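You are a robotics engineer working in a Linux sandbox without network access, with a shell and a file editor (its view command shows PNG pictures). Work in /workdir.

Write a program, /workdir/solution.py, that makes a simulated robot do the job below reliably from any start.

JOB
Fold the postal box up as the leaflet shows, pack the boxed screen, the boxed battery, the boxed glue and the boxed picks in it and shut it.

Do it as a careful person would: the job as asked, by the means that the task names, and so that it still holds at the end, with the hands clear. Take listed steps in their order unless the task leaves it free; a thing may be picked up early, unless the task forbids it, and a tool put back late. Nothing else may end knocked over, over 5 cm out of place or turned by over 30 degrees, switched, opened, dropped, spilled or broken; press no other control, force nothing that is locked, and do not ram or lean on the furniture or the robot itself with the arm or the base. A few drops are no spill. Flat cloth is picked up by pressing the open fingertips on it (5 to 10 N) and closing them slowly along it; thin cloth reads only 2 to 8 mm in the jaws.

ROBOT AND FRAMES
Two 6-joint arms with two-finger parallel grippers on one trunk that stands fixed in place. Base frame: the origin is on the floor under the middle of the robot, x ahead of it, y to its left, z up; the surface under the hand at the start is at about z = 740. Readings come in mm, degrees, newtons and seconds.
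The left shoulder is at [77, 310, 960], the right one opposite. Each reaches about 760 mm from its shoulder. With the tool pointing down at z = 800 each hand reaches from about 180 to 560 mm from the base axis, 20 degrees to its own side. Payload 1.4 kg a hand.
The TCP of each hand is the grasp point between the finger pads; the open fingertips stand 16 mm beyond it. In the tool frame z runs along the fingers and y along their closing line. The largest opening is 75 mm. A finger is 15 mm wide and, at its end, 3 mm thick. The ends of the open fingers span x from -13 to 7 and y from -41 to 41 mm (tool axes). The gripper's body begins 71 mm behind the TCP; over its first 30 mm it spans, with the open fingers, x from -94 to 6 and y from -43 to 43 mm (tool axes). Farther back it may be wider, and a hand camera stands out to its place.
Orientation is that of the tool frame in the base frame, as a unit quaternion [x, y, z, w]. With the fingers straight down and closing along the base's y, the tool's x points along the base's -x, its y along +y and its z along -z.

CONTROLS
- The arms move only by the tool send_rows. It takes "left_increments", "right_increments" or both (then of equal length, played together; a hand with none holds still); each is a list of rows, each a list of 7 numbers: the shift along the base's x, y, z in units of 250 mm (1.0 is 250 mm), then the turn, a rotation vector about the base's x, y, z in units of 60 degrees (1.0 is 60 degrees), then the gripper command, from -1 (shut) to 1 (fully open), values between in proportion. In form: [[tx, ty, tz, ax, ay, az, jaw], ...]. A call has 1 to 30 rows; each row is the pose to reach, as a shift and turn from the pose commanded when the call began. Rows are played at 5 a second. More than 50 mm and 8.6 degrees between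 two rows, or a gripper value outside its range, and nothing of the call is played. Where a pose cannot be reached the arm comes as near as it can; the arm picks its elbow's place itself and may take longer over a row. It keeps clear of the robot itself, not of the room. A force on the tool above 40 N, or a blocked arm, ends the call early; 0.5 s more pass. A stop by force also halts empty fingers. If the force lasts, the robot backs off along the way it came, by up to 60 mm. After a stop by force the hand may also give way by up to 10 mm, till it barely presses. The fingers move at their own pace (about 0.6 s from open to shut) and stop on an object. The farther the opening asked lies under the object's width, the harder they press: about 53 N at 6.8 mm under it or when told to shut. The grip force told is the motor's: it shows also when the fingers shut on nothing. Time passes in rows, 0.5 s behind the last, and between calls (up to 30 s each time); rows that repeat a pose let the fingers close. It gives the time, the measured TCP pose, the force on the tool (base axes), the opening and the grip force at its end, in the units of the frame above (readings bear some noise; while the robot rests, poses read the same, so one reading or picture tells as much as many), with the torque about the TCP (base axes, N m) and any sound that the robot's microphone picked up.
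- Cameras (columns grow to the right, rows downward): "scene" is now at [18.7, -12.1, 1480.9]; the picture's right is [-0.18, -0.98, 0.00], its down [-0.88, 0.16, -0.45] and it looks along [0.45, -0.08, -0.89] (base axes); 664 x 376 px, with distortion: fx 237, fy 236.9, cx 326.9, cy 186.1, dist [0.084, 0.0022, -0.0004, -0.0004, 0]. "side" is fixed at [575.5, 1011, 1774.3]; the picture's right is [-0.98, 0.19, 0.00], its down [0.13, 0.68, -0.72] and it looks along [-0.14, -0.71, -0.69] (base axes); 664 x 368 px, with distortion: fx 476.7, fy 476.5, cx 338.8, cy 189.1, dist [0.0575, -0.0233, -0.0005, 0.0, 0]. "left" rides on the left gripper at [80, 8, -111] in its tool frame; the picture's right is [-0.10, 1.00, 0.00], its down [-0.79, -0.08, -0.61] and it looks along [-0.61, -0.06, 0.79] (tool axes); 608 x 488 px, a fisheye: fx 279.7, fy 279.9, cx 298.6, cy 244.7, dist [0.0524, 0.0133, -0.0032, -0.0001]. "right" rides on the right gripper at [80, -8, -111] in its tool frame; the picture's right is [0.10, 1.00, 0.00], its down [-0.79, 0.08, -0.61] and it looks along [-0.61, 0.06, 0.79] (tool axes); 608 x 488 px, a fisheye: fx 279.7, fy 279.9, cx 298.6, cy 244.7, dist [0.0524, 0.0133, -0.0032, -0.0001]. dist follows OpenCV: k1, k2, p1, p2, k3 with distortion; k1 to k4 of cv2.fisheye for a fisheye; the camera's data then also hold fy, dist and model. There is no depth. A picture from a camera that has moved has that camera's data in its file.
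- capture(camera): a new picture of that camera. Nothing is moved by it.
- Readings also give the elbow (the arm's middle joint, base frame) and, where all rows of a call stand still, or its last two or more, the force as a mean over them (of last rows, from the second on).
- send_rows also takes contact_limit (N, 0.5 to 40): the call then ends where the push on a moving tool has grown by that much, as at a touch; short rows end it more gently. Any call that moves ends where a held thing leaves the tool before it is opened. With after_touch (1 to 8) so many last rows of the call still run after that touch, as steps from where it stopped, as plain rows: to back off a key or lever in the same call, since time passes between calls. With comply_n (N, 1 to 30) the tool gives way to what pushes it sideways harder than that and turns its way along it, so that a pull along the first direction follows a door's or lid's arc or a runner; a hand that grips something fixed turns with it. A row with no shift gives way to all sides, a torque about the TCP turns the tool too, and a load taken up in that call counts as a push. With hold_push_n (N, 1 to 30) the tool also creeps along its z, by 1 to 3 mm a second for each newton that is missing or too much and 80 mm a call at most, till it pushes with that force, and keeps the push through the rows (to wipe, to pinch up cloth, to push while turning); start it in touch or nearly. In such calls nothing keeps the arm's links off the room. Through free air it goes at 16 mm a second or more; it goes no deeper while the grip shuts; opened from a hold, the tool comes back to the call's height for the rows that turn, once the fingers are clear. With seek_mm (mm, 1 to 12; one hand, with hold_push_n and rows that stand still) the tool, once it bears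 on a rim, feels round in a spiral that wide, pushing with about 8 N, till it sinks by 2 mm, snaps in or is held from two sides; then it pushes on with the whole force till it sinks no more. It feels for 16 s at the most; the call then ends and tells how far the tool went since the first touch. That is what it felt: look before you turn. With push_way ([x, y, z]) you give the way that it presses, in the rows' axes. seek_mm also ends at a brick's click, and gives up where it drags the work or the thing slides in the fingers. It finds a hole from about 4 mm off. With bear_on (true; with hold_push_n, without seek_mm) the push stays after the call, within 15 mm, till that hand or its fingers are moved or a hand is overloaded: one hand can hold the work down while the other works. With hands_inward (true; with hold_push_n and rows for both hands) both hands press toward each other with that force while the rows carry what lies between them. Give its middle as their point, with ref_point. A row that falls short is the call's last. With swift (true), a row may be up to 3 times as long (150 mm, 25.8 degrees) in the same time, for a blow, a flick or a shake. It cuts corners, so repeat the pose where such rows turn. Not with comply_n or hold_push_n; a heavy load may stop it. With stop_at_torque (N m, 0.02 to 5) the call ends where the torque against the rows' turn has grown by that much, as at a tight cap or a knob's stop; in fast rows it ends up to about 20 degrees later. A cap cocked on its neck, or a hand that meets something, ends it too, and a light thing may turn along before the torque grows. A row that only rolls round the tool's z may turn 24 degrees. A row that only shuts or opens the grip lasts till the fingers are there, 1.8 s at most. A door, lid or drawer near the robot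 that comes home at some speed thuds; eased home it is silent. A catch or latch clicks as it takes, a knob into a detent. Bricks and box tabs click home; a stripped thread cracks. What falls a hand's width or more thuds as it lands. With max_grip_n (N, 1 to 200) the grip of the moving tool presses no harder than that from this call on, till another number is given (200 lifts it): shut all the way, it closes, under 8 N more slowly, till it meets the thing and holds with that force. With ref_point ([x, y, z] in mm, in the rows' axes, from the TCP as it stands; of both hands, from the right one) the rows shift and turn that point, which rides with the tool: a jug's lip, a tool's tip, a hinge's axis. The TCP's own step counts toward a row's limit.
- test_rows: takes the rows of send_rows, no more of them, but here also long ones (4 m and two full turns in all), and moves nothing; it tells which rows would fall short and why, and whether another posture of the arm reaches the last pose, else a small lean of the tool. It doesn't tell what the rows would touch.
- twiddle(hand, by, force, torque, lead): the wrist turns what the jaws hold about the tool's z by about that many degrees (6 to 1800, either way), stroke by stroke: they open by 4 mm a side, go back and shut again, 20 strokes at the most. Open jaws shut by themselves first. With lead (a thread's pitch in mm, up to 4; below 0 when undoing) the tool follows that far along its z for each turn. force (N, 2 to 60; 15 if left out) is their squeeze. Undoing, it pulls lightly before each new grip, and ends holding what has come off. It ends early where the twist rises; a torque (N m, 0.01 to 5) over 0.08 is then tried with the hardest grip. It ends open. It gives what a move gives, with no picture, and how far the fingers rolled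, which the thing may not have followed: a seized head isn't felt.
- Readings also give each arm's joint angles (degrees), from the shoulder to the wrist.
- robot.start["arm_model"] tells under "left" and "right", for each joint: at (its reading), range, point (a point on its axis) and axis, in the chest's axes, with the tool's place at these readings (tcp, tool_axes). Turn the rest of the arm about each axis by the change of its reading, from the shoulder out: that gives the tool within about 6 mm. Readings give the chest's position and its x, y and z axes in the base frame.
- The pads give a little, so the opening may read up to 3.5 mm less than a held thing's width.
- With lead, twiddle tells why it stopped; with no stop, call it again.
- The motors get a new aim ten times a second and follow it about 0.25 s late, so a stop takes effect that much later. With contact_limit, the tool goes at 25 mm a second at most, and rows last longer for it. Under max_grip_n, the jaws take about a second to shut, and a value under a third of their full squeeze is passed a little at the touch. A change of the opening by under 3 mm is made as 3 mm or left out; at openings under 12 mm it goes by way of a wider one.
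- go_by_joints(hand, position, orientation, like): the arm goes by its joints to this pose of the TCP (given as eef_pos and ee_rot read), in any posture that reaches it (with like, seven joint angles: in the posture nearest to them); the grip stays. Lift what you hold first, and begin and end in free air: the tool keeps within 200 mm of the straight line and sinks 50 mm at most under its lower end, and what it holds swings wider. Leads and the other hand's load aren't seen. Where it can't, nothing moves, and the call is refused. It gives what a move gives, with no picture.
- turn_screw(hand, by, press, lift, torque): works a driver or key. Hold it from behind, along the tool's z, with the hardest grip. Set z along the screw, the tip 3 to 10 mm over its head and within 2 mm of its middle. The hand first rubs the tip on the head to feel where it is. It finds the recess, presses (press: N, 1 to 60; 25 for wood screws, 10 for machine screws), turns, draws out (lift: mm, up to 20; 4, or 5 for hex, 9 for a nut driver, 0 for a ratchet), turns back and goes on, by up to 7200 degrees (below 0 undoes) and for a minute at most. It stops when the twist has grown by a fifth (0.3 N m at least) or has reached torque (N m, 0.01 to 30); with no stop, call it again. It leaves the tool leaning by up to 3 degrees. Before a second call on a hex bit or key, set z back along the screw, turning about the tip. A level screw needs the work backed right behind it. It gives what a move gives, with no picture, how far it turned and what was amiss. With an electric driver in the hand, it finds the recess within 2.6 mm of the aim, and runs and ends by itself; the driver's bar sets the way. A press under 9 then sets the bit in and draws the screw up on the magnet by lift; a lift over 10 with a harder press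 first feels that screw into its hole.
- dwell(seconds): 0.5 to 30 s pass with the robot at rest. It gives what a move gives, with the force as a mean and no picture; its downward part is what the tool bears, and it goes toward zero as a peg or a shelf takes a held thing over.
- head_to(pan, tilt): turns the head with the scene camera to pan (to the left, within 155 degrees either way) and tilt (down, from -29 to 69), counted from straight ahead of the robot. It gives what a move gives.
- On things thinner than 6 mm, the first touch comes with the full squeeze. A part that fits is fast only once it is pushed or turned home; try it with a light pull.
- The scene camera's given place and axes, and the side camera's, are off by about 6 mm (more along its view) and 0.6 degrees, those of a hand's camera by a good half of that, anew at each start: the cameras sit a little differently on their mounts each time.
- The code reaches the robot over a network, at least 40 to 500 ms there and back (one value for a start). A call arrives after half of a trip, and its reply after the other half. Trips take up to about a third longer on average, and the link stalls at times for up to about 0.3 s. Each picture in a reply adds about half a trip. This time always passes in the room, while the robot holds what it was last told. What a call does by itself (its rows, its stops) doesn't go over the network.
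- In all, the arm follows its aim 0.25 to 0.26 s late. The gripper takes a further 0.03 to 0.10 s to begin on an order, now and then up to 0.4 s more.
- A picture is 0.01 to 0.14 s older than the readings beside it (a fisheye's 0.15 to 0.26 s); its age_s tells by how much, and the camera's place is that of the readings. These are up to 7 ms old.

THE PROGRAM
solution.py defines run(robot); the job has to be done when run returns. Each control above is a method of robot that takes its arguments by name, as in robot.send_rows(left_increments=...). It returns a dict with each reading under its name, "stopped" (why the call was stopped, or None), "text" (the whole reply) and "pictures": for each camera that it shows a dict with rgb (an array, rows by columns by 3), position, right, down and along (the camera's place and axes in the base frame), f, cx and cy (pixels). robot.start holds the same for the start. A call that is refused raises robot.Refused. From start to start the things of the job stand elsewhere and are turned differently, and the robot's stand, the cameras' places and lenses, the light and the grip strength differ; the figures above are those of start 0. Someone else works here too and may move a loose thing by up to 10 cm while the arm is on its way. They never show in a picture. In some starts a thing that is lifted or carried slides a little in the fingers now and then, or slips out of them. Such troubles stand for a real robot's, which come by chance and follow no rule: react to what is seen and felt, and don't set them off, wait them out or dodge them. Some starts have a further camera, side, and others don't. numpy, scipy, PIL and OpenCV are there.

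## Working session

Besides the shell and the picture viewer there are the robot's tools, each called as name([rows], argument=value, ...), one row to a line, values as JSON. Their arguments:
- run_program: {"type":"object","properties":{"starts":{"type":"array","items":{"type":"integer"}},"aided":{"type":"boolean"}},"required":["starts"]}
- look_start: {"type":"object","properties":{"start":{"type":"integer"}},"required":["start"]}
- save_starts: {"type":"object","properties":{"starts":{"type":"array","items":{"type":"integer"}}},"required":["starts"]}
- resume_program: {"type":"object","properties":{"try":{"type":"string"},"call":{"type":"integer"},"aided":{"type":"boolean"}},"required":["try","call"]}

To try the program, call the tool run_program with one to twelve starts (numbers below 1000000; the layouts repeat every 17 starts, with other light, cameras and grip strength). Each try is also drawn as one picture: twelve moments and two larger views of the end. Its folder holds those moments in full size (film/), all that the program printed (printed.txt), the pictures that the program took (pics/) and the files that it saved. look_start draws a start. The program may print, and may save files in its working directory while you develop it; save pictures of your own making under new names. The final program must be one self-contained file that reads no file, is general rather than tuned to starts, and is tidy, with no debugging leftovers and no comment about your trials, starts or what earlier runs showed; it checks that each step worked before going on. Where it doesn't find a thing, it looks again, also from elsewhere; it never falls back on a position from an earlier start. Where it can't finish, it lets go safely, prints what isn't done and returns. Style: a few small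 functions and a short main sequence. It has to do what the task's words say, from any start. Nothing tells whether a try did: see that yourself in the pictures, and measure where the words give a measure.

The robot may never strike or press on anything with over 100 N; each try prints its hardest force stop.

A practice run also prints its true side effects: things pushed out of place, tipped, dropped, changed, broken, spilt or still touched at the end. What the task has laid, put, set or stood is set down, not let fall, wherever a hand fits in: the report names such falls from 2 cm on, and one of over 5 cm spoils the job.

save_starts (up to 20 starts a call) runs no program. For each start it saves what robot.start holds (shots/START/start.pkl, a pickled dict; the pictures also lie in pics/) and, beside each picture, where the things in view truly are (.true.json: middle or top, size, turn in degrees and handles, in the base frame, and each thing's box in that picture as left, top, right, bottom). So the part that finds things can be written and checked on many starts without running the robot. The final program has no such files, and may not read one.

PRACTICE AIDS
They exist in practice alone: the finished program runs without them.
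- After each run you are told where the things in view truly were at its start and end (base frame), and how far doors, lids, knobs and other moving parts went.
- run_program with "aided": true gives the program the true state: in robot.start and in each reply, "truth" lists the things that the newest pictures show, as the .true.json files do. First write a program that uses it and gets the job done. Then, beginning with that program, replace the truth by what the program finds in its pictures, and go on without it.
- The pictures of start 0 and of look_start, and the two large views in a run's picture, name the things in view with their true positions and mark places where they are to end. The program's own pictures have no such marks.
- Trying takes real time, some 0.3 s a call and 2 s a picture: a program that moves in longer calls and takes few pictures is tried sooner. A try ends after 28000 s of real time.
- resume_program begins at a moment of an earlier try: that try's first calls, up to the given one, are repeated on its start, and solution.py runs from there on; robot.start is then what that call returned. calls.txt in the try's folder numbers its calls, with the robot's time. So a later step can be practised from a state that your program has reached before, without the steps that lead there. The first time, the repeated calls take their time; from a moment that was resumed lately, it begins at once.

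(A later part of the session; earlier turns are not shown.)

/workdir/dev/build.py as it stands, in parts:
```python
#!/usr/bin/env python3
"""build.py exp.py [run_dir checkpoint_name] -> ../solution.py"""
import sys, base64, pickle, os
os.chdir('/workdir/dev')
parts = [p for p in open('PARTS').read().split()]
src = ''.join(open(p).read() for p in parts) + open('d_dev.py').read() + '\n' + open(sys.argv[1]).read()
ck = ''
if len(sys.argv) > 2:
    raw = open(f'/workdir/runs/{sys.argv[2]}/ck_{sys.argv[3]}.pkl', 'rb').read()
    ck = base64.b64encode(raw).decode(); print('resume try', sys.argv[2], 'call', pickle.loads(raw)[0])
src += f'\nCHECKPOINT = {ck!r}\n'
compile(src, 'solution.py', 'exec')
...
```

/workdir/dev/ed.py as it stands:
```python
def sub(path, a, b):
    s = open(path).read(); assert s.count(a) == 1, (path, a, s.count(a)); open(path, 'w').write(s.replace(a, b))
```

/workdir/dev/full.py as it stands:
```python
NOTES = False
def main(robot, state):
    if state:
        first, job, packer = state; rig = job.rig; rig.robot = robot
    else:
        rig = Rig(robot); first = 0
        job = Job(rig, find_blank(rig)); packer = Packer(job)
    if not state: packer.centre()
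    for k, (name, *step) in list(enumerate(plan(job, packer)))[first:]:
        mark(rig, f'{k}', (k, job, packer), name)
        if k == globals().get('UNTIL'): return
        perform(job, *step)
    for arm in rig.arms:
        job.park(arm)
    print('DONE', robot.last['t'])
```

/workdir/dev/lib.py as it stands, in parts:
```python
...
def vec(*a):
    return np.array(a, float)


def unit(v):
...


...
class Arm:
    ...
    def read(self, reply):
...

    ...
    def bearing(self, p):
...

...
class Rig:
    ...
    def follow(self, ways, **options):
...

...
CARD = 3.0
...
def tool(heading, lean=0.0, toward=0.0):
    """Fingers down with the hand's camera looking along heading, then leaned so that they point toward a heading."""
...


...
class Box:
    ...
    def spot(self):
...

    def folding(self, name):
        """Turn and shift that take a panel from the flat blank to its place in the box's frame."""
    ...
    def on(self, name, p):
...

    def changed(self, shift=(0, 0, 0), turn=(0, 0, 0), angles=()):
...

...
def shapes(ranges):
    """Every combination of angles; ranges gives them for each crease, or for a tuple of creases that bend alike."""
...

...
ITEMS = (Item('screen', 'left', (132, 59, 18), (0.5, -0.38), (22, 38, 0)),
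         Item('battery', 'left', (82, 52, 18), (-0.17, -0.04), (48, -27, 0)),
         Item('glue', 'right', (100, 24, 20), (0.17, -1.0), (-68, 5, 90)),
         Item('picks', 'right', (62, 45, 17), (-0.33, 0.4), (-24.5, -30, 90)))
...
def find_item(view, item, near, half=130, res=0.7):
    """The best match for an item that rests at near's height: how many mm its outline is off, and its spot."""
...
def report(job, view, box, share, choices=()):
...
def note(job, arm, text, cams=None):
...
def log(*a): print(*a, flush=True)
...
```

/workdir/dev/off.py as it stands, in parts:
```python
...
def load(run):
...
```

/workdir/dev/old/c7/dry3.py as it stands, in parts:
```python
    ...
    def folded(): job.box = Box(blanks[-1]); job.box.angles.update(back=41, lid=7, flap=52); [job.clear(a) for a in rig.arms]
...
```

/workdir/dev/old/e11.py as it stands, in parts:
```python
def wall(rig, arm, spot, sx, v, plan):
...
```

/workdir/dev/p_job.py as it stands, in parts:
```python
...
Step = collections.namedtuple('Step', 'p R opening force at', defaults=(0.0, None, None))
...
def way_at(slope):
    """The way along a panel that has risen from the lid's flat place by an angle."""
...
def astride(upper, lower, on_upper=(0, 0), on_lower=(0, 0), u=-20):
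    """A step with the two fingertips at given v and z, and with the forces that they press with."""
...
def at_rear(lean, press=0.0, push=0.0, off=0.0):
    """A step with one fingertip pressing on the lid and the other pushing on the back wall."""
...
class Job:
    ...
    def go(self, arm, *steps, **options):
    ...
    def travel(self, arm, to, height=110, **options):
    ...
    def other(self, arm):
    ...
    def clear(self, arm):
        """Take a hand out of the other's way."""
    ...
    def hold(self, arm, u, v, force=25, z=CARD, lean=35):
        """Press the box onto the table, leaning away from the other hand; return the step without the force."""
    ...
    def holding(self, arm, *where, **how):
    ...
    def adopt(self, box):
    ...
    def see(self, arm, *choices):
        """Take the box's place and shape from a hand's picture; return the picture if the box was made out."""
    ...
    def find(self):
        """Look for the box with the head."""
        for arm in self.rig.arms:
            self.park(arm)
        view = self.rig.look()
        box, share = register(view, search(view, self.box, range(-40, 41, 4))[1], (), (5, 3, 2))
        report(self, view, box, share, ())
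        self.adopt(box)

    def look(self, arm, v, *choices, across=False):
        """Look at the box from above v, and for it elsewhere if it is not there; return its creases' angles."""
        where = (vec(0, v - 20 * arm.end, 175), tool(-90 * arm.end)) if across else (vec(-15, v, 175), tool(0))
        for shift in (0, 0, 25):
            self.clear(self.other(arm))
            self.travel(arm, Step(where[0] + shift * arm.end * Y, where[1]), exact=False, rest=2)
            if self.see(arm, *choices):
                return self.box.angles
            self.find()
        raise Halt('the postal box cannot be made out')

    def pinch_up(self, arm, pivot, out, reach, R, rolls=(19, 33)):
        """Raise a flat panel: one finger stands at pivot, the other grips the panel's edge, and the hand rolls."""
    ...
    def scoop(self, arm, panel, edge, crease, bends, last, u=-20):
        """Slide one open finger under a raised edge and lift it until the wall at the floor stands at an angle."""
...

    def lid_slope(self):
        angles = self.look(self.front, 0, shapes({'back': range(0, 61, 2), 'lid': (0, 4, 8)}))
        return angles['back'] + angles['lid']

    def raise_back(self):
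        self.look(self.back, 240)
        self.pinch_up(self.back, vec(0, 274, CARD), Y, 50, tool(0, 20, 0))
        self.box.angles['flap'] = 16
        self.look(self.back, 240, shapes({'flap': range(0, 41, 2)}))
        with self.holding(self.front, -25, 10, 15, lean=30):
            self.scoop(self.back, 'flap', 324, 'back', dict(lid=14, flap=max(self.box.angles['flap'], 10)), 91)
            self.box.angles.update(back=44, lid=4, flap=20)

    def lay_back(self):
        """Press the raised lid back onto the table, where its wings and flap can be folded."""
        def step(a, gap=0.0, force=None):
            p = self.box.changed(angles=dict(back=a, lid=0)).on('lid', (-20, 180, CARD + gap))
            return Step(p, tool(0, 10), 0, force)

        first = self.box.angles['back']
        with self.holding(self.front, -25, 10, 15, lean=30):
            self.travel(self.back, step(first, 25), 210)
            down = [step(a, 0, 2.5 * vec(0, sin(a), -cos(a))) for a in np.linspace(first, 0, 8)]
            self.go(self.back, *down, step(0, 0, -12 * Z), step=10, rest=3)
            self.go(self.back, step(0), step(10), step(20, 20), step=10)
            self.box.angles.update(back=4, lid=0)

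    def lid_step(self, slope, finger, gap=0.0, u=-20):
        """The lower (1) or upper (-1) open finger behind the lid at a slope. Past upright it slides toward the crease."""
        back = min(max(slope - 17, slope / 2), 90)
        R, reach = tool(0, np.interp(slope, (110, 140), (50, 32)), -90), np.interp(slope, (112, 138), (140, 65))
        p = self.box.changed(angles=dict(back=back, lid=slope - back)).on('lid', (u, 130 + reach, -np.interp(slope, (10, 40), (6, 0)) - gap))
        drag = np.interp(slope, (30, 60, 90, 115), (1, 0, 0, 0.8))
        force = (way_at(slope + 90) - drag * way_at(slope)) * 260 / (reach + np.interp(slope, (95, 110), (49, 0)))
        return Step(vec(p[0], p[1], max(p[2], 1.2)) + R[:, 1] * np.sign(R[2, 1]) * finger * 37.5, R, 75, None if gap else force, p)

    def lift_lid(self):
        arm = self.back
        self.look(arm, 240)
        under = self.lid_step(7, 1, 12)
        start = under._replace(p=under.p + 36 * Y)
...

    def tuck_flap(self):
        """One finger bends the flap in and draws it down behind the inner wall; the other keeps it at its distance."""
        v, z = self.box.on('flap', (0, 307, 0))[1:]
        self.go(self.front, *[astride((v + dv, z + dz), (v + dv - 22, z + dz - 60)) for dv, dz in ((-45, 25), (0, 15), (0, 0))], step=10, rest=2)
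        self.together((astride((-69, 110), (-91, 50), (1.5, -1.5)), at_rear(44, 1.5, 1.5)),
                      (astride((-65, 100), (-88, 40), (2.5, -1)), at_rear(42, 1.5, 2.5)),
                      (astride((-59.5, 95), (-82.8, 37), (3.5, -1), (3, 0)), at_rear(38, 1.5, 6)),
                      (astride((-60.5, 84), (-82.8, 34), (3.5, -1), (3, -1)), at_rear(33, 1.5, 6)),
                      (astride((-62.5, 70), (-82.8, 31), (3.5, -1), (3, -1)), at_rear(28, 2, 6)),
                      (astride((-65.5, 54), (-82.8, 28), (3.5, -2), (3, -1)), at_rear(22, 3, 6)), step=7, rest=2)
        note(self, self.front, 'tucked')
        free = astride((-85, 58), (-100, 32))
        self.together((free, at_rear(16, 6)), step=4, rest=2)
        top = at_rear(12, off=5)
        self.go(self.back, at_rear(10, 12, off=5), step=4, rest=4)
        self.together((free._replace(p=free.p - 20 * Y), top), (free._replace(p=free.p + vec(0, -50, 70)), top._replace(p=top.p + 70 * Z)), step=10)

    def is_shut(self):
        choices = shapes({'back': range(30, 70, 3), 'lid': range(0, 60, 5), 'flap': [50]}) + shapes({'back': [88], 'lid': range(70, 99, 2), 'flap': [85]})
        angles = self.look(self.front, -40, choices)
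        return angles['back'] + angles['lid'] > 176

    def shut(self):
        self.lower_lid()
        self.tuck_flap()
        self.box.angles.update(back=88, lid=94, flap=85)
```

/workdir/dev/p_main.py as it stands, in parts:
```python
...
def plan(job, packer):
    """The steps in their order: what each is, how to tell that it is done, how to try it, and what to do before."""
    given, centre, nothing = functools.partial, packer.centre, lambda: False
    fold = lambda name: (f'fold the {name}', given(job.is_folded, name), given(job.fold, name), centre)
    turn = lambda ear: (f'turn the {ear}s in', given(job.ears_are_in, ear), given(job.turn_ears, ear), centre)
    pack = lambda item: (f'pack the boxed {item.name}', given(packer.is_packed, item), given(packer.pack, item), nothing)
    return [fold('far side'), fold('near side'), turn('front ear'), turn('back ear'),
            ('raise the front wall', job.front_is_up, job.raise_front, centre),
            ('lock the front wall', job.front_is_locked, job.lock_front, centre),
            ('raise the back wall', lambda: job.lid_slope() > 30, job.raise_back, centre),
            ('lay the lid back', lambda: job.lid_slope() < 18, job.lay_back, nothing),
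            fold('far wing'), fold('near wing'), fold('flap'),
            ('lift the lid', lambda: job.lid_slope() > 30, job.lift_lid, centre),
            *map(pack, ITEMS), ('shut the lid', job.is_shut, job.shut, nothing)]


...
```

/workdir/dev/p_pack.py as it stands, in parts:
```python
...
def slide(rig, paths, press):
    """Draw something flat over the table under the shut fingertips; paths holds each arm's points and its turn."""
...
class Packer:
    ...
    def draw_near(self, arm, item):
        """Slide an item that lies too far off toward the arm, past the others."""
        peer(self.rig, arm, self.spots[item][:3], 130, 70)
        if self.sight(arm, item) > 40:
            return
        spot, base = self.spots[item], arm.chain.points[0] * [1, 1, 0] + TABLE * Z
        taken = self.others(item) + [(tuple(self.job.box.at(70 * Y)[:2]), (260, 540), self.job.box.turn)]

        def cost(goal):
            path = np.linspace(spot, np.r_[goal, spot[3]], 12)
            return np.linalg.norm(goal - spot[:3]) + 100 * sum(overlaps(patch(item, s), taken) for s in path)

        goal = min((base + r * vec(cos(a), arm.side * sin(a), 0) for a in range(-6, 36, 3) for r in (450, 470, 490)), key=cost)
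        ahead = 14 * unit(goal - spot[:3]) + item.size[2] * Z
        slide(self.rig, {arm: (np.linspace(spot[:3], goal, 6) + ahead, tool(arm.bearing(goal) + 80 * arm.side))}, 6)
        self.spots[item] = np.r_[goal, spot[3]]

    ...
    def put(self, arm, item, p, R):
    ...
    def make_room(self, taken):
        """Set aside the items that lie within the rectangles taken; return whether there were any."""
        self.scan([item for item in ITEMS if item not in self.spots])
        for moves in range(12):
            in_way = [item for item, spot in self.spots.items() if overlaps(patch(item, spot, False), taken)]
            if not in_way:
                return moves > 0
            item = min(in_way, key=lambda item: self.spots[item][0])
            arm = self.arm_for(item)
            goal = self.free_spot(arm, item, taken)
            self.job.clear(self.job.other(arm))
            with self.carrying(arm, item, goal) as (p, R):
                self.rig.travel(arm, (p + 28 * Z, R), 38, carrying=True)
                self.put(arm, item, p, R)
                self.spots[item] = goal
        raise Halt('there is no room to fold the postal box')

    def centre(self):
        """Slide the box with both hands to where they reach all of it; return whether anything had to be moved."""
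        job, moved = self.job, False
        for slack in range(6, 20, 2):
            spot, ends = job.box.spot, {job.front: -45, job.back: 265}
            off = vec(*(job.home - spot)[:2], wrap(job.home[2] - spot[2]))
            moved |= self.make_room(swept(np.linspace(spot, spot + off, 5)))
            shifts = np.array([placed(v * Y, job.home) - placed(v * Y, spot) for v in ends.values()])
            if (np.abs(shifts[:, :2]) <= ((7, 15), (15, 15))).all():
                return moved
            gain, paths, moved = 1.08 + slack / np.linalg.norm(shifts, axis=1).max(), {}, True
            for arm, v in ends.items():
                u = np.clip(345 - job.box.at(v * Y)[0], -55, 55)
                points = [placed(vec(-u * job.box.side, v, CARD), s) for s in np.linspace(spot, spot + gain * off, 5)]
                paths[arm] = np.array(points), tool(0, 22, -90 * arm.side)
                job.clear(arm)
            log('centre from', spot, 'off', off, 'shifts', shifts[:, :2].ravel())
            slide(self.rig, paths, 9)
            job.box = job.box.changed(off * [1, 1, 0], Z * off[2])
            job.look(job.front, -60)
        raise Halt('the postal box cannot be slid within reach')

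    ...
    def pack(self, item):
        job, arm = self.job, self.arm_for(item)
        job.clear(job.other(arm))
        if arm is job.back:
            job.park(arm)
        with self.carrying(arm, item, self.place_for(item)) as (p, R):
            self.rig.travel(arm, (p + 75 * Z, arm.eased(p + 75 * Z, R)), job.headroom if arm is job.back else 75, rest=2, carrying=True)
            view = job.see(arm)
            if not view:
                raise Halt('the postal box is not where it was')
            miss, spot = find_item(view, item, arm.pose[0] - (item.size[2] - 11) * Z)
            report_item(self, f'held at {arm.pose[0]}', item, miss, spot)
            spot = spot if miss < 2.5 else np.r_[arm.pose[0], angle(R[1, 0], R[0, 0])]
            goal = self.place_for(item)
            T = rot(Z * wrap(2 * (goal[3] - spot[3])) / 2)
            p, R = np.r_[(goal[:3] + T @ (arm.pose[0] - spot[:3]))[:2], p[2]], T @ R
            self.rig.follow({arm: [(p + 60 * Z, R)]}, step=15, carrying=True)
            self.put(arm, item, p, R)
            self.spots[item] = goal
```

```bash
cd /workdir/dev; W=230 ./lg 059_start5 | sed -n '/== 13/,$p' | sed 's/F \[[^]]*\]//g' | cut -c1-170 | head -50; for r in 059_start10 059_start9 059_start12; do W=230 ./lg $r | grep 'scan\|close' | head -8 | cut -c1-150; done
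```

```text
[425] == 13 pack the boxed battery
[427] close battery miss 1.4 [597.4 388.1 740.   95.9] | [586.0, 399.0, 749.0] -84.0 t0
[430] slide left way [-53.3 -13. ] lag [20.9  1.8 11. ] 
[431] slide left way [-53.3 -13. ] lag [10.8 -1.6  9.5] 
[432] slide left way [-53.3 -13. ] lag [-0.5 -1.8  7.7] 
[435] close battery miss 0.5 [604.1 386.6 740.   94.8] | [587.0, 399.0, 749.0] -84.0 t0
[437] close battery miss 1.2 [600.  389.1 740.   96.5] | [587.0, 399.0, 749.0] -84.0 t0
[440] slide left way [-55.9 -14. ] lag [24.3  2.6 10.6] 
[441] slide left way [-55.9 -14. ] lag [ 9.9 -1.4  7.1] 
[442] slide left way [-55.9 -14. ] lag [-0.  -2.2  6.3] 
[445] close battery miss 0.6 [605.4 386.5 740.   95. ] | [589.0, 399.0, 749.0] -84.0 t0
[447] close battery miss 1.4 [600.7 389.8 740.   96.6] | [589.0, 399.0, 749.0] -84.0 t0
[450] slide left way [-56.6 -14.7] lag [22.5  3.3 12.9] 
[451] slide left way [-56.6 -14.7] lag [10.7 -1.8 11. ] 
[452] slide left way [-56.6 -14.7] lag [-0.9 -2.1  7.6] 
[455] close battery miss 0.6 [607.1 386.5 740.   94.7] | [590.0, 399.0, 749.0] -84.0 t0
[457] close battery miss 1.4 [601.8 389.6 740.   96.7] | [590.0, 399.0, 749.0] -84.0 t0
[460] slide left way [-57.7 -14.5] lag [23.1  3.1 12.3] 
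[461] slide left way [-57.7 -14.5] lag [10.9 -0.2  9.2] 
[462] slide left way [-57.7 -14.5] lag [ 0.5 -1.8  8.6] 
[465] close battery miss 0.7 [608.9 387.1 740.   95.1] | [592.0, 399.0, 749.0] -84.0 t0
HALT the boxed battery cannot be gripped ['pack:1466', '__enter__:141', 'carrying:1401', 'pick:1378']
   [468] TIGHT hands 469 platform 162 joints 1
   [470] TIGHT hands 675 platform 163 joints 1
[472] look S [391.2  27.5] -1.0 q0.71 | 385,36,741 -180 t0 | 
[474] close battery miss 1.2 [603.7 388.6 740.   97. ] | [592.0, 399.0, 749.0] -84.0 t0
[477] slide left way [-59.6 -13.5] lag [22.3  1.2 11. ] 
[478] slide left way [-59.6 -13.5] lag [12.9 -0.7 10.7] 
[479] slide left way [-59.6 -13.5] lag [ 2.  -1.6  9. ] 
[482] close battery miss 0.5 [610.4 386.8 740.   95.2] | [594.0, 400.0, 749.0] -84.0 t0
[484] close battery miss 1.3 [605.1 390.2 740.   96.6] | [594.0, 400.0, 749.0] -84.0 t0
[487] slide left way [-61.1 -15.1] lag [21.2  1.  10.2] 
[488] slide left way [-61.1 -15.1] lag [11.5 -1.1  9. ] 
[489] slide left way [-61.1 -15.1] lag [ 0.2 -1.7  8.1] 
[492] close battery miss 7.0 [586.6 364.6 740.   90. ] | [559.0, 396.0, 766.0] -86.0 t90
[494] scan battery miss 3.1 [587.3 385.  740.   97.3] | [559.0, 396.0, 766.0] -86.0 t90
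[496] scan battery miss 3.5 [580.  382.3 740.   96. ] | [559.0, 396.0, 766.0] -86.0 t90
[498] scan battery miss 5.2 [588.7 375.2 740.   97.9] | [559.0, 396.0, 766.0] -86.0 t90
[500] scan battery miss 2.7 [577.5 383.7 740.   93.2] | [559.0, 396.0, 766.0] -86.0 t90
[502] close battery miss 3.0 [587.7 388.1 740.   92.2] | [559.0, 396.0, 766.0] -86.0 t90
[504] scan battery miss 3.0 [586.2 386.  740.   97. ] | [559.0, 396.0, 766.0] -86.0 t90
[506] close battery miss 3.0 [586.1 385.3 740.   93.3] | [559.0, 396.0, 766.0] -86.0 t90
[508] scan battery miss 3.2 [586.8 384.8 740.   96. ] | [559.0, 396.0, 766.0] -86.0 t90
[510] scan battery miss 3.7 [579.8 383.6 740.   95.1] | [559.0, 396.0, 766.0] -86.0 t90
[512] scan battery miss 5.3 [589.5 375.  740.   97.7] | [559.0, 396.0, 766.0] -86.0 t90
[514] scan battery miss 2.6 [578.5 384.6 740.   93. ] | [559.0, 396.0, 766.0] -86.0 t90
[516] close battery miss 2.9 [587.4 386.9 740.   92.7] | [559.0, 396.0, 766.0] -86.0 t90
[518] scan battery miss 3.1 [585.6 386.5 740.   96.5] | [559.0, 396.0, 766.0] -86.0 t90
[520] scan battery miss 3.6 [580.1 383.7 740.   95.2] | [559.0, 396.0, 766.0] -86.0 t90
[522] scan battery miss 5.1 [588.2 375.6 740.  104.2] | [559.0, 396.0, 766.0] -86.0 t90
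[40] scan screen miss 0.9 [525.9 332.  740.  176.2] | [529.0, 331.0, 749.0] -4.0 t0
[42] scan battery miss 1.3 [699.  410.8 740.  172.2] | [707.0, 414.0, 749.0] -9.0 t0
[44] scan glue miss 0.8 [ 363.1 -329.7  740.    64.3] | [364.0, -331.0, 750.0] 64.0 t0
[44] scan picks miss 1.0 [ 591.2 -304.9  740.   163.4] | [590.0, -307.0, 748.0] -16.0 t0
[46] close glue miss 0.5 [ 363.3 -331.4  740.    64.4] | [364.0, -331.0, 750.0] 64.0 t0
[54] close glue miss 0.5 [ 350.6 -433.9  740.   180.4] | [350.0, -434.0, 750.0] 0.0 t0
[57] close screen miss 0.5 [527.6 329.6 740.  176.2] | [529.0, 331.0, 749.0] -4.0 t0
[65] close screen miss 0.5 [367.4 361.2 740.  180.2] | [368.0, 361.0, 749.0] 0.0 t0
[40] scan screen miss 5.6 [631.1 443.2 740.  184. ] | [655.0, 452.0, 749.0] 1.0 t0
[42] scan screen miss 0.7 [659.  440.7 740.   -0.9] | [655.0, 452.0, 749.0] 1.0 t0
[42] scan battery miss 2.5 [693.6 330.2 740.   59.3] | [692.0, 341.0, 749.0] 58.0 t0
[44] scan glue miss 0.7 [ 405.7 -345.9  740.    93.6] | [408.0, -342.0, 750.0] -86.0 t0
[44] scan picks miss 1.4 [ 535.3 -268.6  740.   114.4] | [537.0, -264.0, 748.0] -67.0 t0
[46] close glue miss 0.5 [ 408.2 -344.6  740.    93.4] | [408.0, -342.0, 750.0] -86.0 t0
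[54] close glue miss 0.5 [ 349.5 -345.1  740.   179.4] | [350.0, -343.0, 750.0] 0.0 t0
[56] close picks miss 0.5 [ 537.7 -268.6  740.   113.1] | [537.0, -264.0, 748.0] -67.0 t0
[40] scan screen miss 0.5 [351.3 428.9 740.  129. ] | [345.0, 428.0, 749.0] -51.0 t0
[40] scan battery miss 1.4 [481.5 328.4 740.  102. ] | [476.0, 326.0, 749.0] -81.0 t0
[42] scan glue miss 0.7 [ 329.4 -497.3  740.    61.9] | [322.0, -499.0, 750.0] 61.0 t0
[42] scan picks miss 1.2 [ 300.8 -303.   740.    32.3] | [293.0, -303.0, 748.0] 31.0 t0
[44] close picks miss 0.5 [ 301.4 -302.9  740.    32.1] | [293.0, -303.0, 748.0] 31.0 t0
[52] close picks miss 0.5 [ 331.8 -359.   740.   180.8] | [323.0, -359.0, 748.0] 0.0 t0
[55] close screen miss 0.4 [352.4 429.2 740.  129.1] | [345.0, 428.0, 749.0] -51.0 t0
[63] close screen miss 0.4 [365.9 449.4 740.   -0.4] | [359.0, 448.0, 749.0] 0.0 t0
```

```bash
cd /workdir/dev; cat dry.py | head -80; cat > /tmp/t.py <<'E'
import json, glob
for s in range(17):
    T = {}
    for f in glob.glob(f'/workdir/shots/{s}/pics/*.true.json'):
        d = json.load(open(f)); d = d if isinstance(d, list) else d.get('things', d)
        for t in d:
            if t['name'].startswith('boxed') or t['name'] == 'postal box': T[t['name'].split()[1]] = t
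    print(s, ' '.join(f"{k[:3]} {T[k]['centre'][0]:.0f},{T[k]['centre'][1]:.0f},{T[k]['yaw']:.0f}".ljust(20) for k in ('box', 'screen', 'battery', 'glue', 'picks') if k in T))
E
./py /tmp/t.py
```

```text
"""Kinematic dry run: the arms follow their rows exactly; nothing is seen."""
from off import *
import lib, sys
from scipy.spatial import cKDTree
from t6 import truth
lib.NOTES = False
lib.Rig.play = lib._play
lib.log = lambda *a: None
class Fake:
    Refused = RuntimeError
    def __init__(self, s):
        self.start = pickle.load(open(f'/workdir/shots/{s}/start.pkl', 'rb')); self.n = 0; self.t = 0
        self.chains = {h: Chain(self.start, h) for h in HANDS}
        self.state = {h: [np.array(self.start[h + '_eef_pos']), Rotation.from_quat(self.start[h + '_ee_rot']).as_matrix(), 75.] for h in HANDS}
        self.rec = []; self.stage = ''; self.width = None; self.truth = None
    def reply(self):
        r = {'stopped': None, 't': self.t, 'heard': 'click click'}
        for h, (p, R, w) in self.state.items():
            q = self.chains[h].inverse(p, R)
            r.update({h + '_eef_pos': p, h + '_ee_rot': Rotation.from_matrix(R).as_quat(), h + '_joint angles': np.insert(q, 2, 0), h + '_contact_force': np.zeros(3), h + '_width': w, h + '_finger_force': 0})
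        self.last = r; self.n += 1; self.t += 0.9
        return r
    def send_rows(self, **kw):
        base = {h: list(s) for h, s in self.state.items()}
        rows = {h: kw[h + '_increments'] for h in HANDS if h + '_increments' in kw}
        n = len(next(iter(rows.values()))); assert n <= 30
        for k in range(n):
            for h in rows:
                r = np.array(rows[h][k]); p, R = base[h][0] + r[:3] * 250, rot(r[3:6] * 60) @ base[h][1]
                d, a = np.linalg.norm(p - self.state[h][0]), np.linalg.norm(rotvec(R @ self.state[h][1].T))
                assert d <= 50 and a <= 8.6, (self.stage, d, a)
                w = (r[6] + 1) * 37.5
                if w < 1 and base[h][2] > 1 and kw.get('max_grip_n') in (14, 10): w = self.width or base[h][2] - 6
                self.state[h] = [p, R, w]
            self.t += 0.2
            self.rec.append((self.stage, tuple(rows), {h: tuple(s) for h, s in self.state.items()}, sys._getframe(1)))
            self.rec[-1] = self.rec[-1][:3] + (where(),)
        return self.reply()
    def go_by_joints(self, **kw): return self.reply()
    def head_to(self, **kw): return self.reply()
    def dwell(self, seconds): self.t += seconds; return self.reply()
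def where():
    f = sys._getframe(2); names = []
    while f:
        if f.f_code.co_name not in ('play', 'move', 'follow', 'go', 'travel', 'together', '<lambda>', '<module>', 'attempt'): names.append(f'{f.f_code.co_name}:{f.f_lineno}')
        f = f.f_back
    return names[0]
def audit(robot, rig, box, leaflet=590, every=2):
    out = {}
    for stage, moving, st, src in robot.rec[::every]:
        o = out.setdefault(stage, dict(joint=(99, ''), q3=(999, ''), hands=(999, ''), plat=(999, ''), leaf=(999, ''), low=[]))
        cl = {}
        for a in rig.arms:
            p, R, w = st[a.hand]; cl[a.hand], m = arm_cloud(a, p, R, w)
            if a.hand in moving:
                c = cl[a.hand]; q = a.chain.inverse(p, R)
                tp, tR = a.true_pose((p, R), q); tc = hand_cloud(w) @ tR.T + tp
                d = np.maximum(c - [150, 999, 855], [0, -999, 770] - c).clip(0)
                inside = (tc[:, 1] > -220) & (tc[:, 1] < 350)
                leaf = ((leaflet + (tc[:, 2] - TABLE) * np.tan(np.radians(27)) - tc[:, 0]) * cos(27))[inside].min(initial=999)
                for k, v in (('joint', m), ('q3', q[2]), ('plat', np.linalg.norm(d, axis=1).min()), ('leaf', leaf)): o[k] = min(o[k], (round(float(v)), src))
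                o['low'] += list(box.local(tc[tc[:, 2] < TABLE + 24]))
        o['hands'] = min(o['hands'], (round(cKDTree(cl['left']).query(cl['right'])[0].min()), src))
    return out
def show(out):
    for stage, o in out.items():
        low = np.array(o.pop('low')).reshape(-1, 3)
        print(f'{stage:8}', ' '.join(f'{k} {v[0]}' + (f'({v[1]})' if v[0] < dict(joint=6, q3=42, hands=40, plat=25, leaf=25)[k] else '') for k, v in o.items()),
              '| low', *( [low.min(0)[:2].round(), low.max(0)[:2].round()] if len(low) else []))
lib.Job.see = lambda self, arm, *c: True
def setup(s, errs=None):
    robot = Fake(s); rig = Rig(robot)
    if errs is not None: rig.left.errors, rig.right.errors = errs
    rig.move({arm: [parked(arm)] for arm in rig.arms})
    return robot, rig
def one(s, k=0, verbose=True, dx=0):
    T = truth(s); robot, rig = setup(s); rng = np.random.default_rng(k * 17 + s)
    if k:
        for a in rig.arms: a.errors = Arm.PRIOR + Arm.SPREAD * rng.normal(size=21) * 0.9
    b = T['postal box']; job = Job(rig, vec(*b['centre'][:2], b['yaw'])); packer = Packer(job); ev = []
0 box 357,-19,159      scr 412,383,175      bat 551,289,83       glu 295,-407,-146    pic 566,-443,-77    
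1 box 433,34,155       scr 429,342,-173     bat 588,369,-173     glu 526,-457,7       pic 300,-359,-13    
2 box 372,58,-169      scr 305,399,44       bat 478,397,138      glu 504,-370,60      pic 299,-331,87     
3 box 392,3,-178       scr 368,476,-108     bat 463,255,-101     glu 468,-470,94      pic 319,-384,47     
4 box 442,70,1         scr 383,589,-129     bat 559,423,71       glu 348,-207,172     pic 528,-240,-135   
5 box 404,89,147       scr 415,417,-104     bat 586,399,-174     glu 600,-415,67      pic 363,-335,-120   
6 box 397,-106,23      scr 341,384,-171     bat 573,420,26       glu 325,-366,112     pic 583,-312,-54    
7 box 439,46,-12       scr 311,444,41       bat 504,445,22       glu 333,-360,-1      pic 406,-428,-60    
8 box 386,2,-158       scr 303,285,141      bat 633,222,81       glu 445,-384,85      pic 565,-393,-169   
9 box 461,23,-1        scr 655,452,-89      bat 692,341,148      glu 408,-342,-176    pic 537,-264,23     
10 box 482,70,164       scr 529,331,86       bat 707,414,81       glu 364,-331,-26     pic 590,-307,-106   
11 box 404,-71,-24      scr 380,339,-115     bat 609,298,-52      glu 354,-412,57      pic 437,-308,-134   
12 box 336,-44,9        scr 345,428,-141     bat 476,326,-171     glu 322,-499,-29     pic 293,-303,-59    
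13 box 371,-100,-4      scr 508,310,66       bat 505,430,-153     glu 364,-390,-23     pic 544,-405,-1     
14 box 385,-125,20      scr 443,267,-70      bat 579,438,-129     glu 401,-437,103     pic 285,-359,-2     
15 box 455,-5,16        scr 448,527,141      bat 600,364,153      glu 408,-443,59      pic 564,-243,77     
16 box 445,-3,-20       scr 515,375,102      bat 722,469,-60      glu 470,-289,41      pic 595,-281,111    
```

```bash
cd /workdir/dev; mkdir -p old/c8; cp p_*.py old/c8/; cat > /tmp/e.py <<'E'
from ed import sub
import re
s = open('p_job.py').read()
a, b = s.index('    def lid_slope(self):'), s.index('    def tuck_flap(self):')
s = s[:a] + '''    def lid_slope(self):
        angles = self.look(self.front, 0, shapes({'back': range(0, 49, 4), 'lid': range(0, 61, 5)}))
        return angles['back'] + angles['lid']

    def back_is_up(self):
        return self.lid_slope() > 30 and self.box.angles['back'] > 24

    def push_back_wall(self):
        """Slide the shut fingers in under the raised lid, which rides up on them, and stand the back wall up."""
        R = tool(0, 50, -90)
        arc = [Step(vec(-20, 81.3, 1.5) + 40 * way_at(a) - 3 * way_at(a + 90), R, 0, 5 * way_at(a + 90)) for a in range(20, 91, 10)]
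        way = [Step(vec(-20, 290, 30), R), Step(vec(-20, 135, 12), R, 0, 2 * way_at(130)), *arc]
        self.travel(self.back, way[0], self.headroom + 10)
        self.go(self.back, *way, step=12, rest=2)
        note(self, self.back, 'wall up')
        return way

    def raise_back(self):
        """Raise the back wall by the lid; by the wall itself where the lid's own crease has given way instead."""
        arm, raised = self.back, self.box.angles['back'] + self.box.angles['lid'] > 30
        if not raised and self.look(arm, 240, shapes({'flap': range(0, 61, 2)}))['flap'] < 12:
            self.pinch_up(arm, vec(0, 274, CARD), Y, 50, tool(0, 20, 0))
            self.box.angles['flap'] = 16
            self.look(arm, 240, shapes({'flap': range(0, 41, 2)}))
        with self.holding(self.front, -25, 10, 25 if raised else 15, lean=30):
            flap = self.box.angles['flap']
            if raised:
                self.go(arm, *[step._replace(force=None) for step in self.push_back_wall()[::-1]], step=15)
            elif flap < 35:
                self.scoop(arm, 'flap', 324, 'back', dict(lid=14, flap=max(flap, 10)), 91)
            else:
                self.scoop(arm, 'lid', 283, 'back', dict(lid=17), 91)
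            self.box.angles.update(back=38, lid=max(self.box.angles['lid'], 5), flap=max(flap, 20))

    def lay_back(self):
        """Press the raised lid back onto the table, where its wings and flap can be folded."""
        def step(share, gap=0.0, force=0.0):
            bent = self.box.changed(angles={name: share * self.box.angles[name] for name in ('back', 'lid')})
            return Step(bent.on('lid', (-20, 180, CARD + gap)), tool(0, 10), 0, -force * bent.folding('lid')[0][:, 2])

        with self.holding(self.front, -25, 10, 15, lean=30):
            self.travel(self.back, step(1, 25), 210)
            self.go(self.back, *[step(share, 0, 2.5) for share in np.linspace(1, 0, 8)], step(0, 0, 12), step=10, rest=3)
            self.go(self.back, step(0), step(0.25), step(0.5, 20), step=10)
            self.box.angles.update(back=4, lid=2)

    def lower_lid(self):
        """Push the lid over till it is a third open, and stay on it with the other finger behind the back wall."""
        held, away = self.hold(self.front, -15, -66, 18, 48, 50), vec(-20, -135, 80)
        self.push_back_wall()
        over = [astride((v, z), (v + 0.64 * span, z - 0.77 * span), push) for v, z, span, push in
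                ((84, 64, 15, (-5, 0)), (72, 88, 45, (-4, -1)), (52, 94, 68, (-3, -2.5)))]
        self.go(self.back, *over, at_rear(45, 4.5, 2), at_rear(45, 4.5), step=6, rest=2)
        note(self, self.back, 'lid over')
        self.go(self.front, held, held._replace(p=held.p + vec(0, -15, 12)), held._replace(p=away), Step(away + 70 * Z, held.R, 50), step=12, rest=2)
        self.box.angles.update(back=90, lid=55)
        self.see(self.front, shapes({'lid': range(40, 71, 2)}))

''' + s[b:]
a, b = s.index('    def is_shut(self):'), s.index('    def shut(self):')
s = s[:a] + s[b:]
open('p_job.py', 'w').write(s)
sub('p_job.py', '''        report(self, view, box, share, ())
        self.adopt(box)

    def look(self, arm, v, *choices, across=False):
        """Look at the box from above v, and for it elsewhere if it is not there; return its creases' angles."""
        where = (vec(0, v - 20 * arm.end, 175), tool(-90 * arm.end)) if across else (vec(-15, v, 175), tool(0))
        for shift in (0, 0, 25):
            self.clear(self.other(arm))
            self.travel(arm, Step(where[0] + shift * arm.end * Y, where[1]), exact=False, rest=2)
''', '''        report(self, view, box, share, ())
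        if share > 0.4:
            self.adopt(box)

    def hover(self, arm, v, across=False):
        self.clear(self.other(arm))
        where = Step(vec(0, v - 20 * arm.end, 175), tool(-90 * arm.end)) if across else Step(vec(-15, v, 175), tool(0))
        self.travel(arm, where, exact=False, rest=2)

    def look(self, arm, v, *choices, across=False):
        """Look at the box from above v, and for it elsewhere if it is not there; return its creases' angles."""
        for shift in (0, 0, 25):
            self.hover(arm, v + shift * arm.end, across)
''')
sub('p_pack.py', '''            self.spots[item] = goal
''' if False else '''            self.rig.follow({arm: [(p + 60 * Z, R)]}, step=15, carrying=True)
            self.put(arm, item, p, R)
            self.spots[item] = goal
''', '''            self.rig.follow({arm: [(p + 60 * Z, R)]}, step=15, carrying=True)
            self.put(arm, item, p, R)
            self.spots[item] = goal

    def is_shut(self):
        """Whether the lid hides all items and lies level."""
        job = self.job
        job.hover(job.front, -90)
        view = self.rig.look(job.front)
        log('hidden?', [round(find_item(view, item, self.spots[item])[0], 1) for item in ITEMS])
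        if any(find_item(view, item, self.spots[item])[0] < 3 for item in ITEMS):
            job.box.angles['flap'] = min(job.box.angles['flap'], 55)
            job.lid_slope()
            return False
        angles = job.look(job.front, -90, shapes({'back': [88], 'lid': range(60, 99, 2), 'flap': [85]}))
        return angles['back'] + angles['lid'] > 176
''')
sub('p_pack.py', '''        ahead = 14 * unit(goal - spot[:3]) + item.size[2] * Z
        slide(self.rig, {arm: (np.linspace(spot[:3], goal, 6) + ahead, tool(arm.bearing(goal) + 80 * arm.side))}, 6)''',
'''        on_top = item.size[2] * Z - 4 * unit(goal - spot[:3])
        slide(self.rig, {arm: (np.linspace(spot[:3], goal, 6) + on_top, tool(arm.bearing(goal) + 80 * arm.side))}, 7)''')
sub('p_pack.py', '''        job, moved = self.job, False
        for slack in range(6, 20, 2):
''', '''        job, moved, slack, before = self.job, False, 4, 0
        for _ in range(7):
''')
sub('p_pack.py', '''            gain, paths, moved = 1.08 + slack / np.linalg.norm(shifts, axis=1).max(), {}, True
''', '''            slack, before = max(slack + 2 * np.sign((shifts * before).sum()), 0), shifts
            gain, paths, moved = 1.05 + slack / np.linalg.norm(shifts, axis=1).max(), {}, True
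''')
sub('p_main.py', '''('raise the back wall', lambda: job.lid_slope() > 30, job.raise_back, centre)''', '''('raise the back wall', job.back_is_up, job.raise_back, centre)''')
sub('p_main.py', '''('lift the lid', lambda: job.lid_slope() > 30, job.lift_lid, centre)''', '''('lift the lid', job.back_is_up, job.raise_back, centre)''')
sub('p_main.py', 'job.is_shut', 'packer.is_shut')
E
./py /tmp/e.py; grep -n 'is_shut\|lid_slope\|Job\.\|Packer\.' dry.py; sed -n '/^def one/,$p' dry.py
```

```text
70:lib.Job.see = lambda self, arm, *c: True
def one(s, k=0, verbose=True, dx=0):
    T = truth(s); robot, rig = setup(s); rng = np.random.default_rng(k * 17 + s)
    if k:
        for a in rig.arms: a.errors = Arm.PRIOR + Arm.SPREAD * rng.normal(size=21) * 0.9
    b = T['postal box']; job = Job(rig, vec(*b['centre'][:2], b['yaw'])); packer = Packer(job); ev = []
    if k: job.home = job.home + rng.uniform(-1, 1, 3) * (7, 15, 2) + (2, 0, 0)
    packer.spots = {i: vec(*T['boxed ' + i.name]['centre'][:2], TABLE, T['boxed ' + i.name]['yaw'] + 90) for i in ITEMS}
    packer.scan = lambda w: None; packer.sight = lambda arm, item: 0
    lib.find_item = lambda *a: (9, None); lib.report_item = lambda *a: None
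    pick, dn = packer.pick, packer.draw_near
    def pick2(arm, item, goal):
        robot.width = item.size[1] - 1; r = pick(arm, item, goal); robot.width = None; ev.append(f'{item.name[:3]}>{goal[0]:.0f},{goal[1]:.0f}'); return r
    def dn2(arm, item): dn(arm, item); ev.append(f'DRAW {item.name[:3]} {packer.spots[item][:2].round()}')
    packer.pick, packer.draw_near = pick2, dn2
    for name, done, act, prepare in plan(job, packer):
        robot.stage = name
        try:
            if not (done() or prepare() and done()): act()
            assert done()
        except (Halt, StopIteration, AssertionError) as e: ev.append(('FAIL', name, str(e)[-40:], [f'{f.name}:{f.lineno}' for f in traceback.extract_tb(e.__traceback__)[1:5]]))
    text = [' '.join(map(str, (s, job.box.side, robot.n, round(robot.t), *ev)))] if verbose else [f'{s} {k} {e}' for e in ev if e[0] == 'FAIL']
    for st, o in audit(robot, rig, job.box).items():
        bad = [f'{n} {v}' for n, v in o.items() if n != 'low' and v[0] < dict(joint=2, q3=33 if verbose else 28, hands=35 if verbose else 22, plat=15 if verbose else 3, leaf=-999)[n]]
        if bad: text.append(f'      {s} {k} {st} ' + ' '.join(bad))
    return text
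if __name__ == '__main__':
    from multiprocessing import Pool
    with Pool(2) as p:
        for k in map(int, sys.argv[1:]):
            for text in p.starmap(one, [(s, k, k == 0) for s in range(17)]):
                for t in text: print(t)
```

```bash
cd /workdir/dev; sed -i "s/range(0, 61, 2)}))\['flap'\] < 12/range(0, 61, 2)}))['flap'] < 15/" p_job.py; python3 build.py full.py; time python3 dry.py 0 | cut -c1-200; sed 's/NOTES = False/NOTES = True/' full.py > e35.py; python3 build.py e35.py 059_start10 11
```

```text
resume try 059_start10 call 403multiprocessing.pool.RemoteTraceback: 
"""
Traceback (most recent call last):
  File "/workdir/dev/dry.py", line 93, in one
    if not (done() or prepare() and done()): act()
            ~~~~^^
  File "/workdir/dev/lib.py", line 1480, in is_shut
    view = self.rig.look(job.front)
  File "/workdir/dev/lib.py", line 1556, in look
    v = _look(self, arm)
  File "/workdir/dev/lib.py", line 305, in look
    return View(self.robot.capture(camera=name)['pictures'][name], self, arm)
                ^^^^^^^^^^^^^^^^^^
AttributeError: 'Fake' object has no attribute 'capture'
"""

The above exception was the direct cause of the following exception:

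Traceback (most recent call last):
  File "/workdir/dev/dry.py", line 105, in <module>
    for text in p.starmap(one, [(s, k, k == 0) for s in range(17)]):
                ~~~~~~~~~^^^^^^^^^^^^^^^^^^^^^^^^^^^^^^^^^^^^^^^^^^
AttributeError: 'Fake' object has no attribute 'capture'

real	0m22.667s
user	0m42.866s
sys	0m0.264s
```

```bash
cd /workdir/dev; sed -i 's/^lib.Job.see = lambda self, arm, \*c: True/lib.Job.see = lambda self, arm, *c: True\nlib.Rig.look = lambda self, arm=None: None/' dry.py; time python3 dry.py 0 | cut -c1-200
```

```text
0 1 323 988 scr>415,-10 bat>441,55 glu>325,23 pic>368,58
1 1 347 1048 pic>331,-435 scr>366,360 scr>415,-10 DRAW bat [548. 351.] bat>441,55 glu>325,23 pic>368,58
2 1 339 1020 pic>331,-435 glu>350,-510 scr>415,-10 bat>441,55 glu>325,23 pic>368,58
3 1 340 1021 pic>331,-435 bat>341,360 scr>415,-10 bat>441,55 glu>325,23 pic>368,58
4 -1 339 1027 glu>350,-345 pic>331,-420 scr>415,10 bat>441,-55 glu>325,-23 pic>368,-58
5 1 338 1027 pic>331,-435 scr>415,-10 DRAW bat [539. 402.] bat>441,55 glu>325,23 pic>368,58
6 -1 338 1026 scr>366,450 scr>415,10 DRAW bat [539. 402.] bat>441,-55 glu>325,-23 pic>368,-58
7 -1 340 1028 scr>366,450 glu>350,-345 scr>415,10 bat>441,-55 glu>325,-23 pic>368,-58
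8 1 346 1041 scr>366,360 glu>350,-435 scr>415,-10 DRAW bat [550. 300.] bat>441,55 glu>325,23 pic>368,58
9 -1 352 1066 glu>350,-345 pic>331,-420 DRAW scr [526. 451.] scr>415,10 DRAW bat [544. 377.] bat>441,-55 glu>325,-23 pic>368,-58
10 1 356 1067 glu>350,-435 scr>366,360 pic>331,-510 scr>415,-10 DRAW bat [544. 377.] bat>441,55 glu>325,23 pic>368,58
11 -1 349 1047 scr>366,450 pic>331,-495 bat>491,450 scr>415,10 bat>441,-55 glu>325,-23 pic>368,-58
12 -1 348 1050 pic>331,-360 scr>366,450 bat>491,450 scr>415,10 bat>441,-55 glu>325,-23 pic>368,-58
13 -1 331 1007 scr>366,450 scr>415,10 bat>441,-55 glu>325,-23 pic>368,-58
14 -1 333 1017 scr>366,450 scr>415,10 bat>441,-55 glu>325,-23 pic>368,-58
15 -1 330 1006 pic>331,-360 scr>415,10 bat>441,-55 glu>325,-23 pic>368,-58
16 -1 346 1045 glu>350,-345 scr>366,450 scr>415,10 DRAW bat [534. 427.] bat>441,-55 glu>325,-23 pic>368,-58
real	1m38.845s
user	3m0.293s
sys	0m0.292s
```

resume_program(try="059_start10", call=403, aided=true)

```text
start 10: the program ran to its end; ended at 1289 s after 103 calls; force stops 0; side effects: none; picture: runs/061_start10/film.png
truly, at the start (base frame, mm): postal box middle [482.0, 70.0, 741.0], turned 164.0 degrees; boxed screen middle [529.0, 331.0, 749.0], turned 86.0 degrees; postal box inside top [481.0, 69.0, 743.0], turned 164.0 degrees; boxed battery middle [707.0, 414.0, 749.0], turned 81.0 degrees; boxed glue middle [364.0, -331.0, 750.0], turned -26.0 degrees; boxed picks middle [590.0, -307.0, 748.0], turned -106.0 degrees; postal box right lid wing middle [314.0, -100.0, 741.0], turned to 0.0 degrees (shut 90.0, open 0.0); postal box lid middle [426.0, -128.0, 741.0], turned to 0.0 degrees (shut 90.0, open 0.0); postal box lid flap middle [401.0, -221.0, 741.0],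 turned to 0.0 degrees (shut 90.0, open 0.0); postal box right back ear middle [333.0, 3.0, 741.0], turned to 0.0 degrees (shut 90.0, open 0.0); postal box back wall middle [453.0, -32.0, 741.0], turned to -0.0 degrees (shut 90.0, open 0.0); postal box left lid wing middle [537.0, -162.0, 741.0], turned to 0.0 degrees (shut 90.0, open 0.0); postal box right side middle [361.0, 104.0, 741.0], turned to 0.0 degrees (shut 90.0, open 0.0); postal box left back ear middle [574.0, -65.0, 741.0], turned to 0.0 degrees (shut 90.0, open 0.0); postal box left side middle [603.0, 37.0, 741.0], turned to 0.0 degrees (shut 90.0, open 0.0); postal box right front ear middle [390.0, 208.0, 741.0], turned to -0.0 degrees (shut 90.0, open 0.0)
truly, at the end (base frame, mm): postal box middle [392.0, 28.0, 741.0], turned 179.0 degrees; boxed screen middle [368.0, 361.0, 749.0], turned 90.0 degrees; postal box inside top [392.0, 26.0, 743.0], turned 179.0 degrees; boxed battery middle [707.0, 414.0, 749.0], turned 81.0 degrees; boxed glue middle [350.0, -434.0, 750.0], turned -90.0 degrees; boxed picks middle [330.0, -509.0, 748.0], turned -90.0 degrees; postal box wall top middle [393.0, 106.0, 789.0], turned to 94.5 degrees (shut 90.0, open 0.0); postal box inner wall middle [393.0, 102.0, 765.0], turned to 84.6 degrees (shut 90.0, open 0.0); postal box front wall middle [394.0, 109.0, 766.0], turned to 89.4 degrees (shut 90.0, open 0.0); postal box right side middle [290.0, 30.0, 766.0], turned to 89.7 degrees (shut 90.0, open 0.0); postal box right front ear middle [321.0, 107.0, 766.0], turned to 89.6 degrees (shut 90.0, open 0.0); postal box right back ear middle [315.0, -52.0, 766.0], turned to 83.7 degrees (shut 90.0, open 0.0); postal box lid flap middle [386.0, -269.0, 768.0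], turned to 37.7 degrees (shut 90.0, open 0.0); postal box left side middle [493.0, 26.0, 766.0], turned to 89.7 degrees (shut 90.0, open 0.0); postal box left back ear middle [466.0, -59.0, 766.0], turned to 75.3 degrees (shut 90.0, open 0.0); postal box back wall middle [390.0, -78.0, 742.0], turned to 1.7 degrees (shut 90.0, open 0.0)
truly, parts that move: postal box right lid wing turns from 90 (shut) to 0 (open) degrees: 0 at the start, 0 to 83.9 on the way, 83.9 at the end; postal box lid turns from 90 (shut) to 0 (open) degrees: 0 at the start, 0 to 4.1 on the way, 2.7 at the end; postal box lid flap turns from 90 (shut) to 0 (open) degrees: 0 at the start, 0 to 50.4 on the way, 37.7 at the end; postal box right back ear turns from 90 (shut) to 0 (open) degrees: 0 at the start, 0 to 83.7 on the way, 83.7 at the end; postal box back wall turns from 90 (shut) to 0 (open) degrees: -0 at the start, -0 to 5.8 on the way, 1.7 at the end; postal box left lid wing turns from 90 (shut) to 0 (open) degrees: 0 at the start, 0 to 85.9 on the way, 85.9 at the end; postal box right side turns from 90 (shut) to 0 (open) degrees: 0 at the start, 0 to 89.7 on the way, 89.7 at the end; postal box left back ear turns from 90 (shut) to 0 (open) degrees: 0 at the start, 0 to 75.3 on the way, 75.3 at the end
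```

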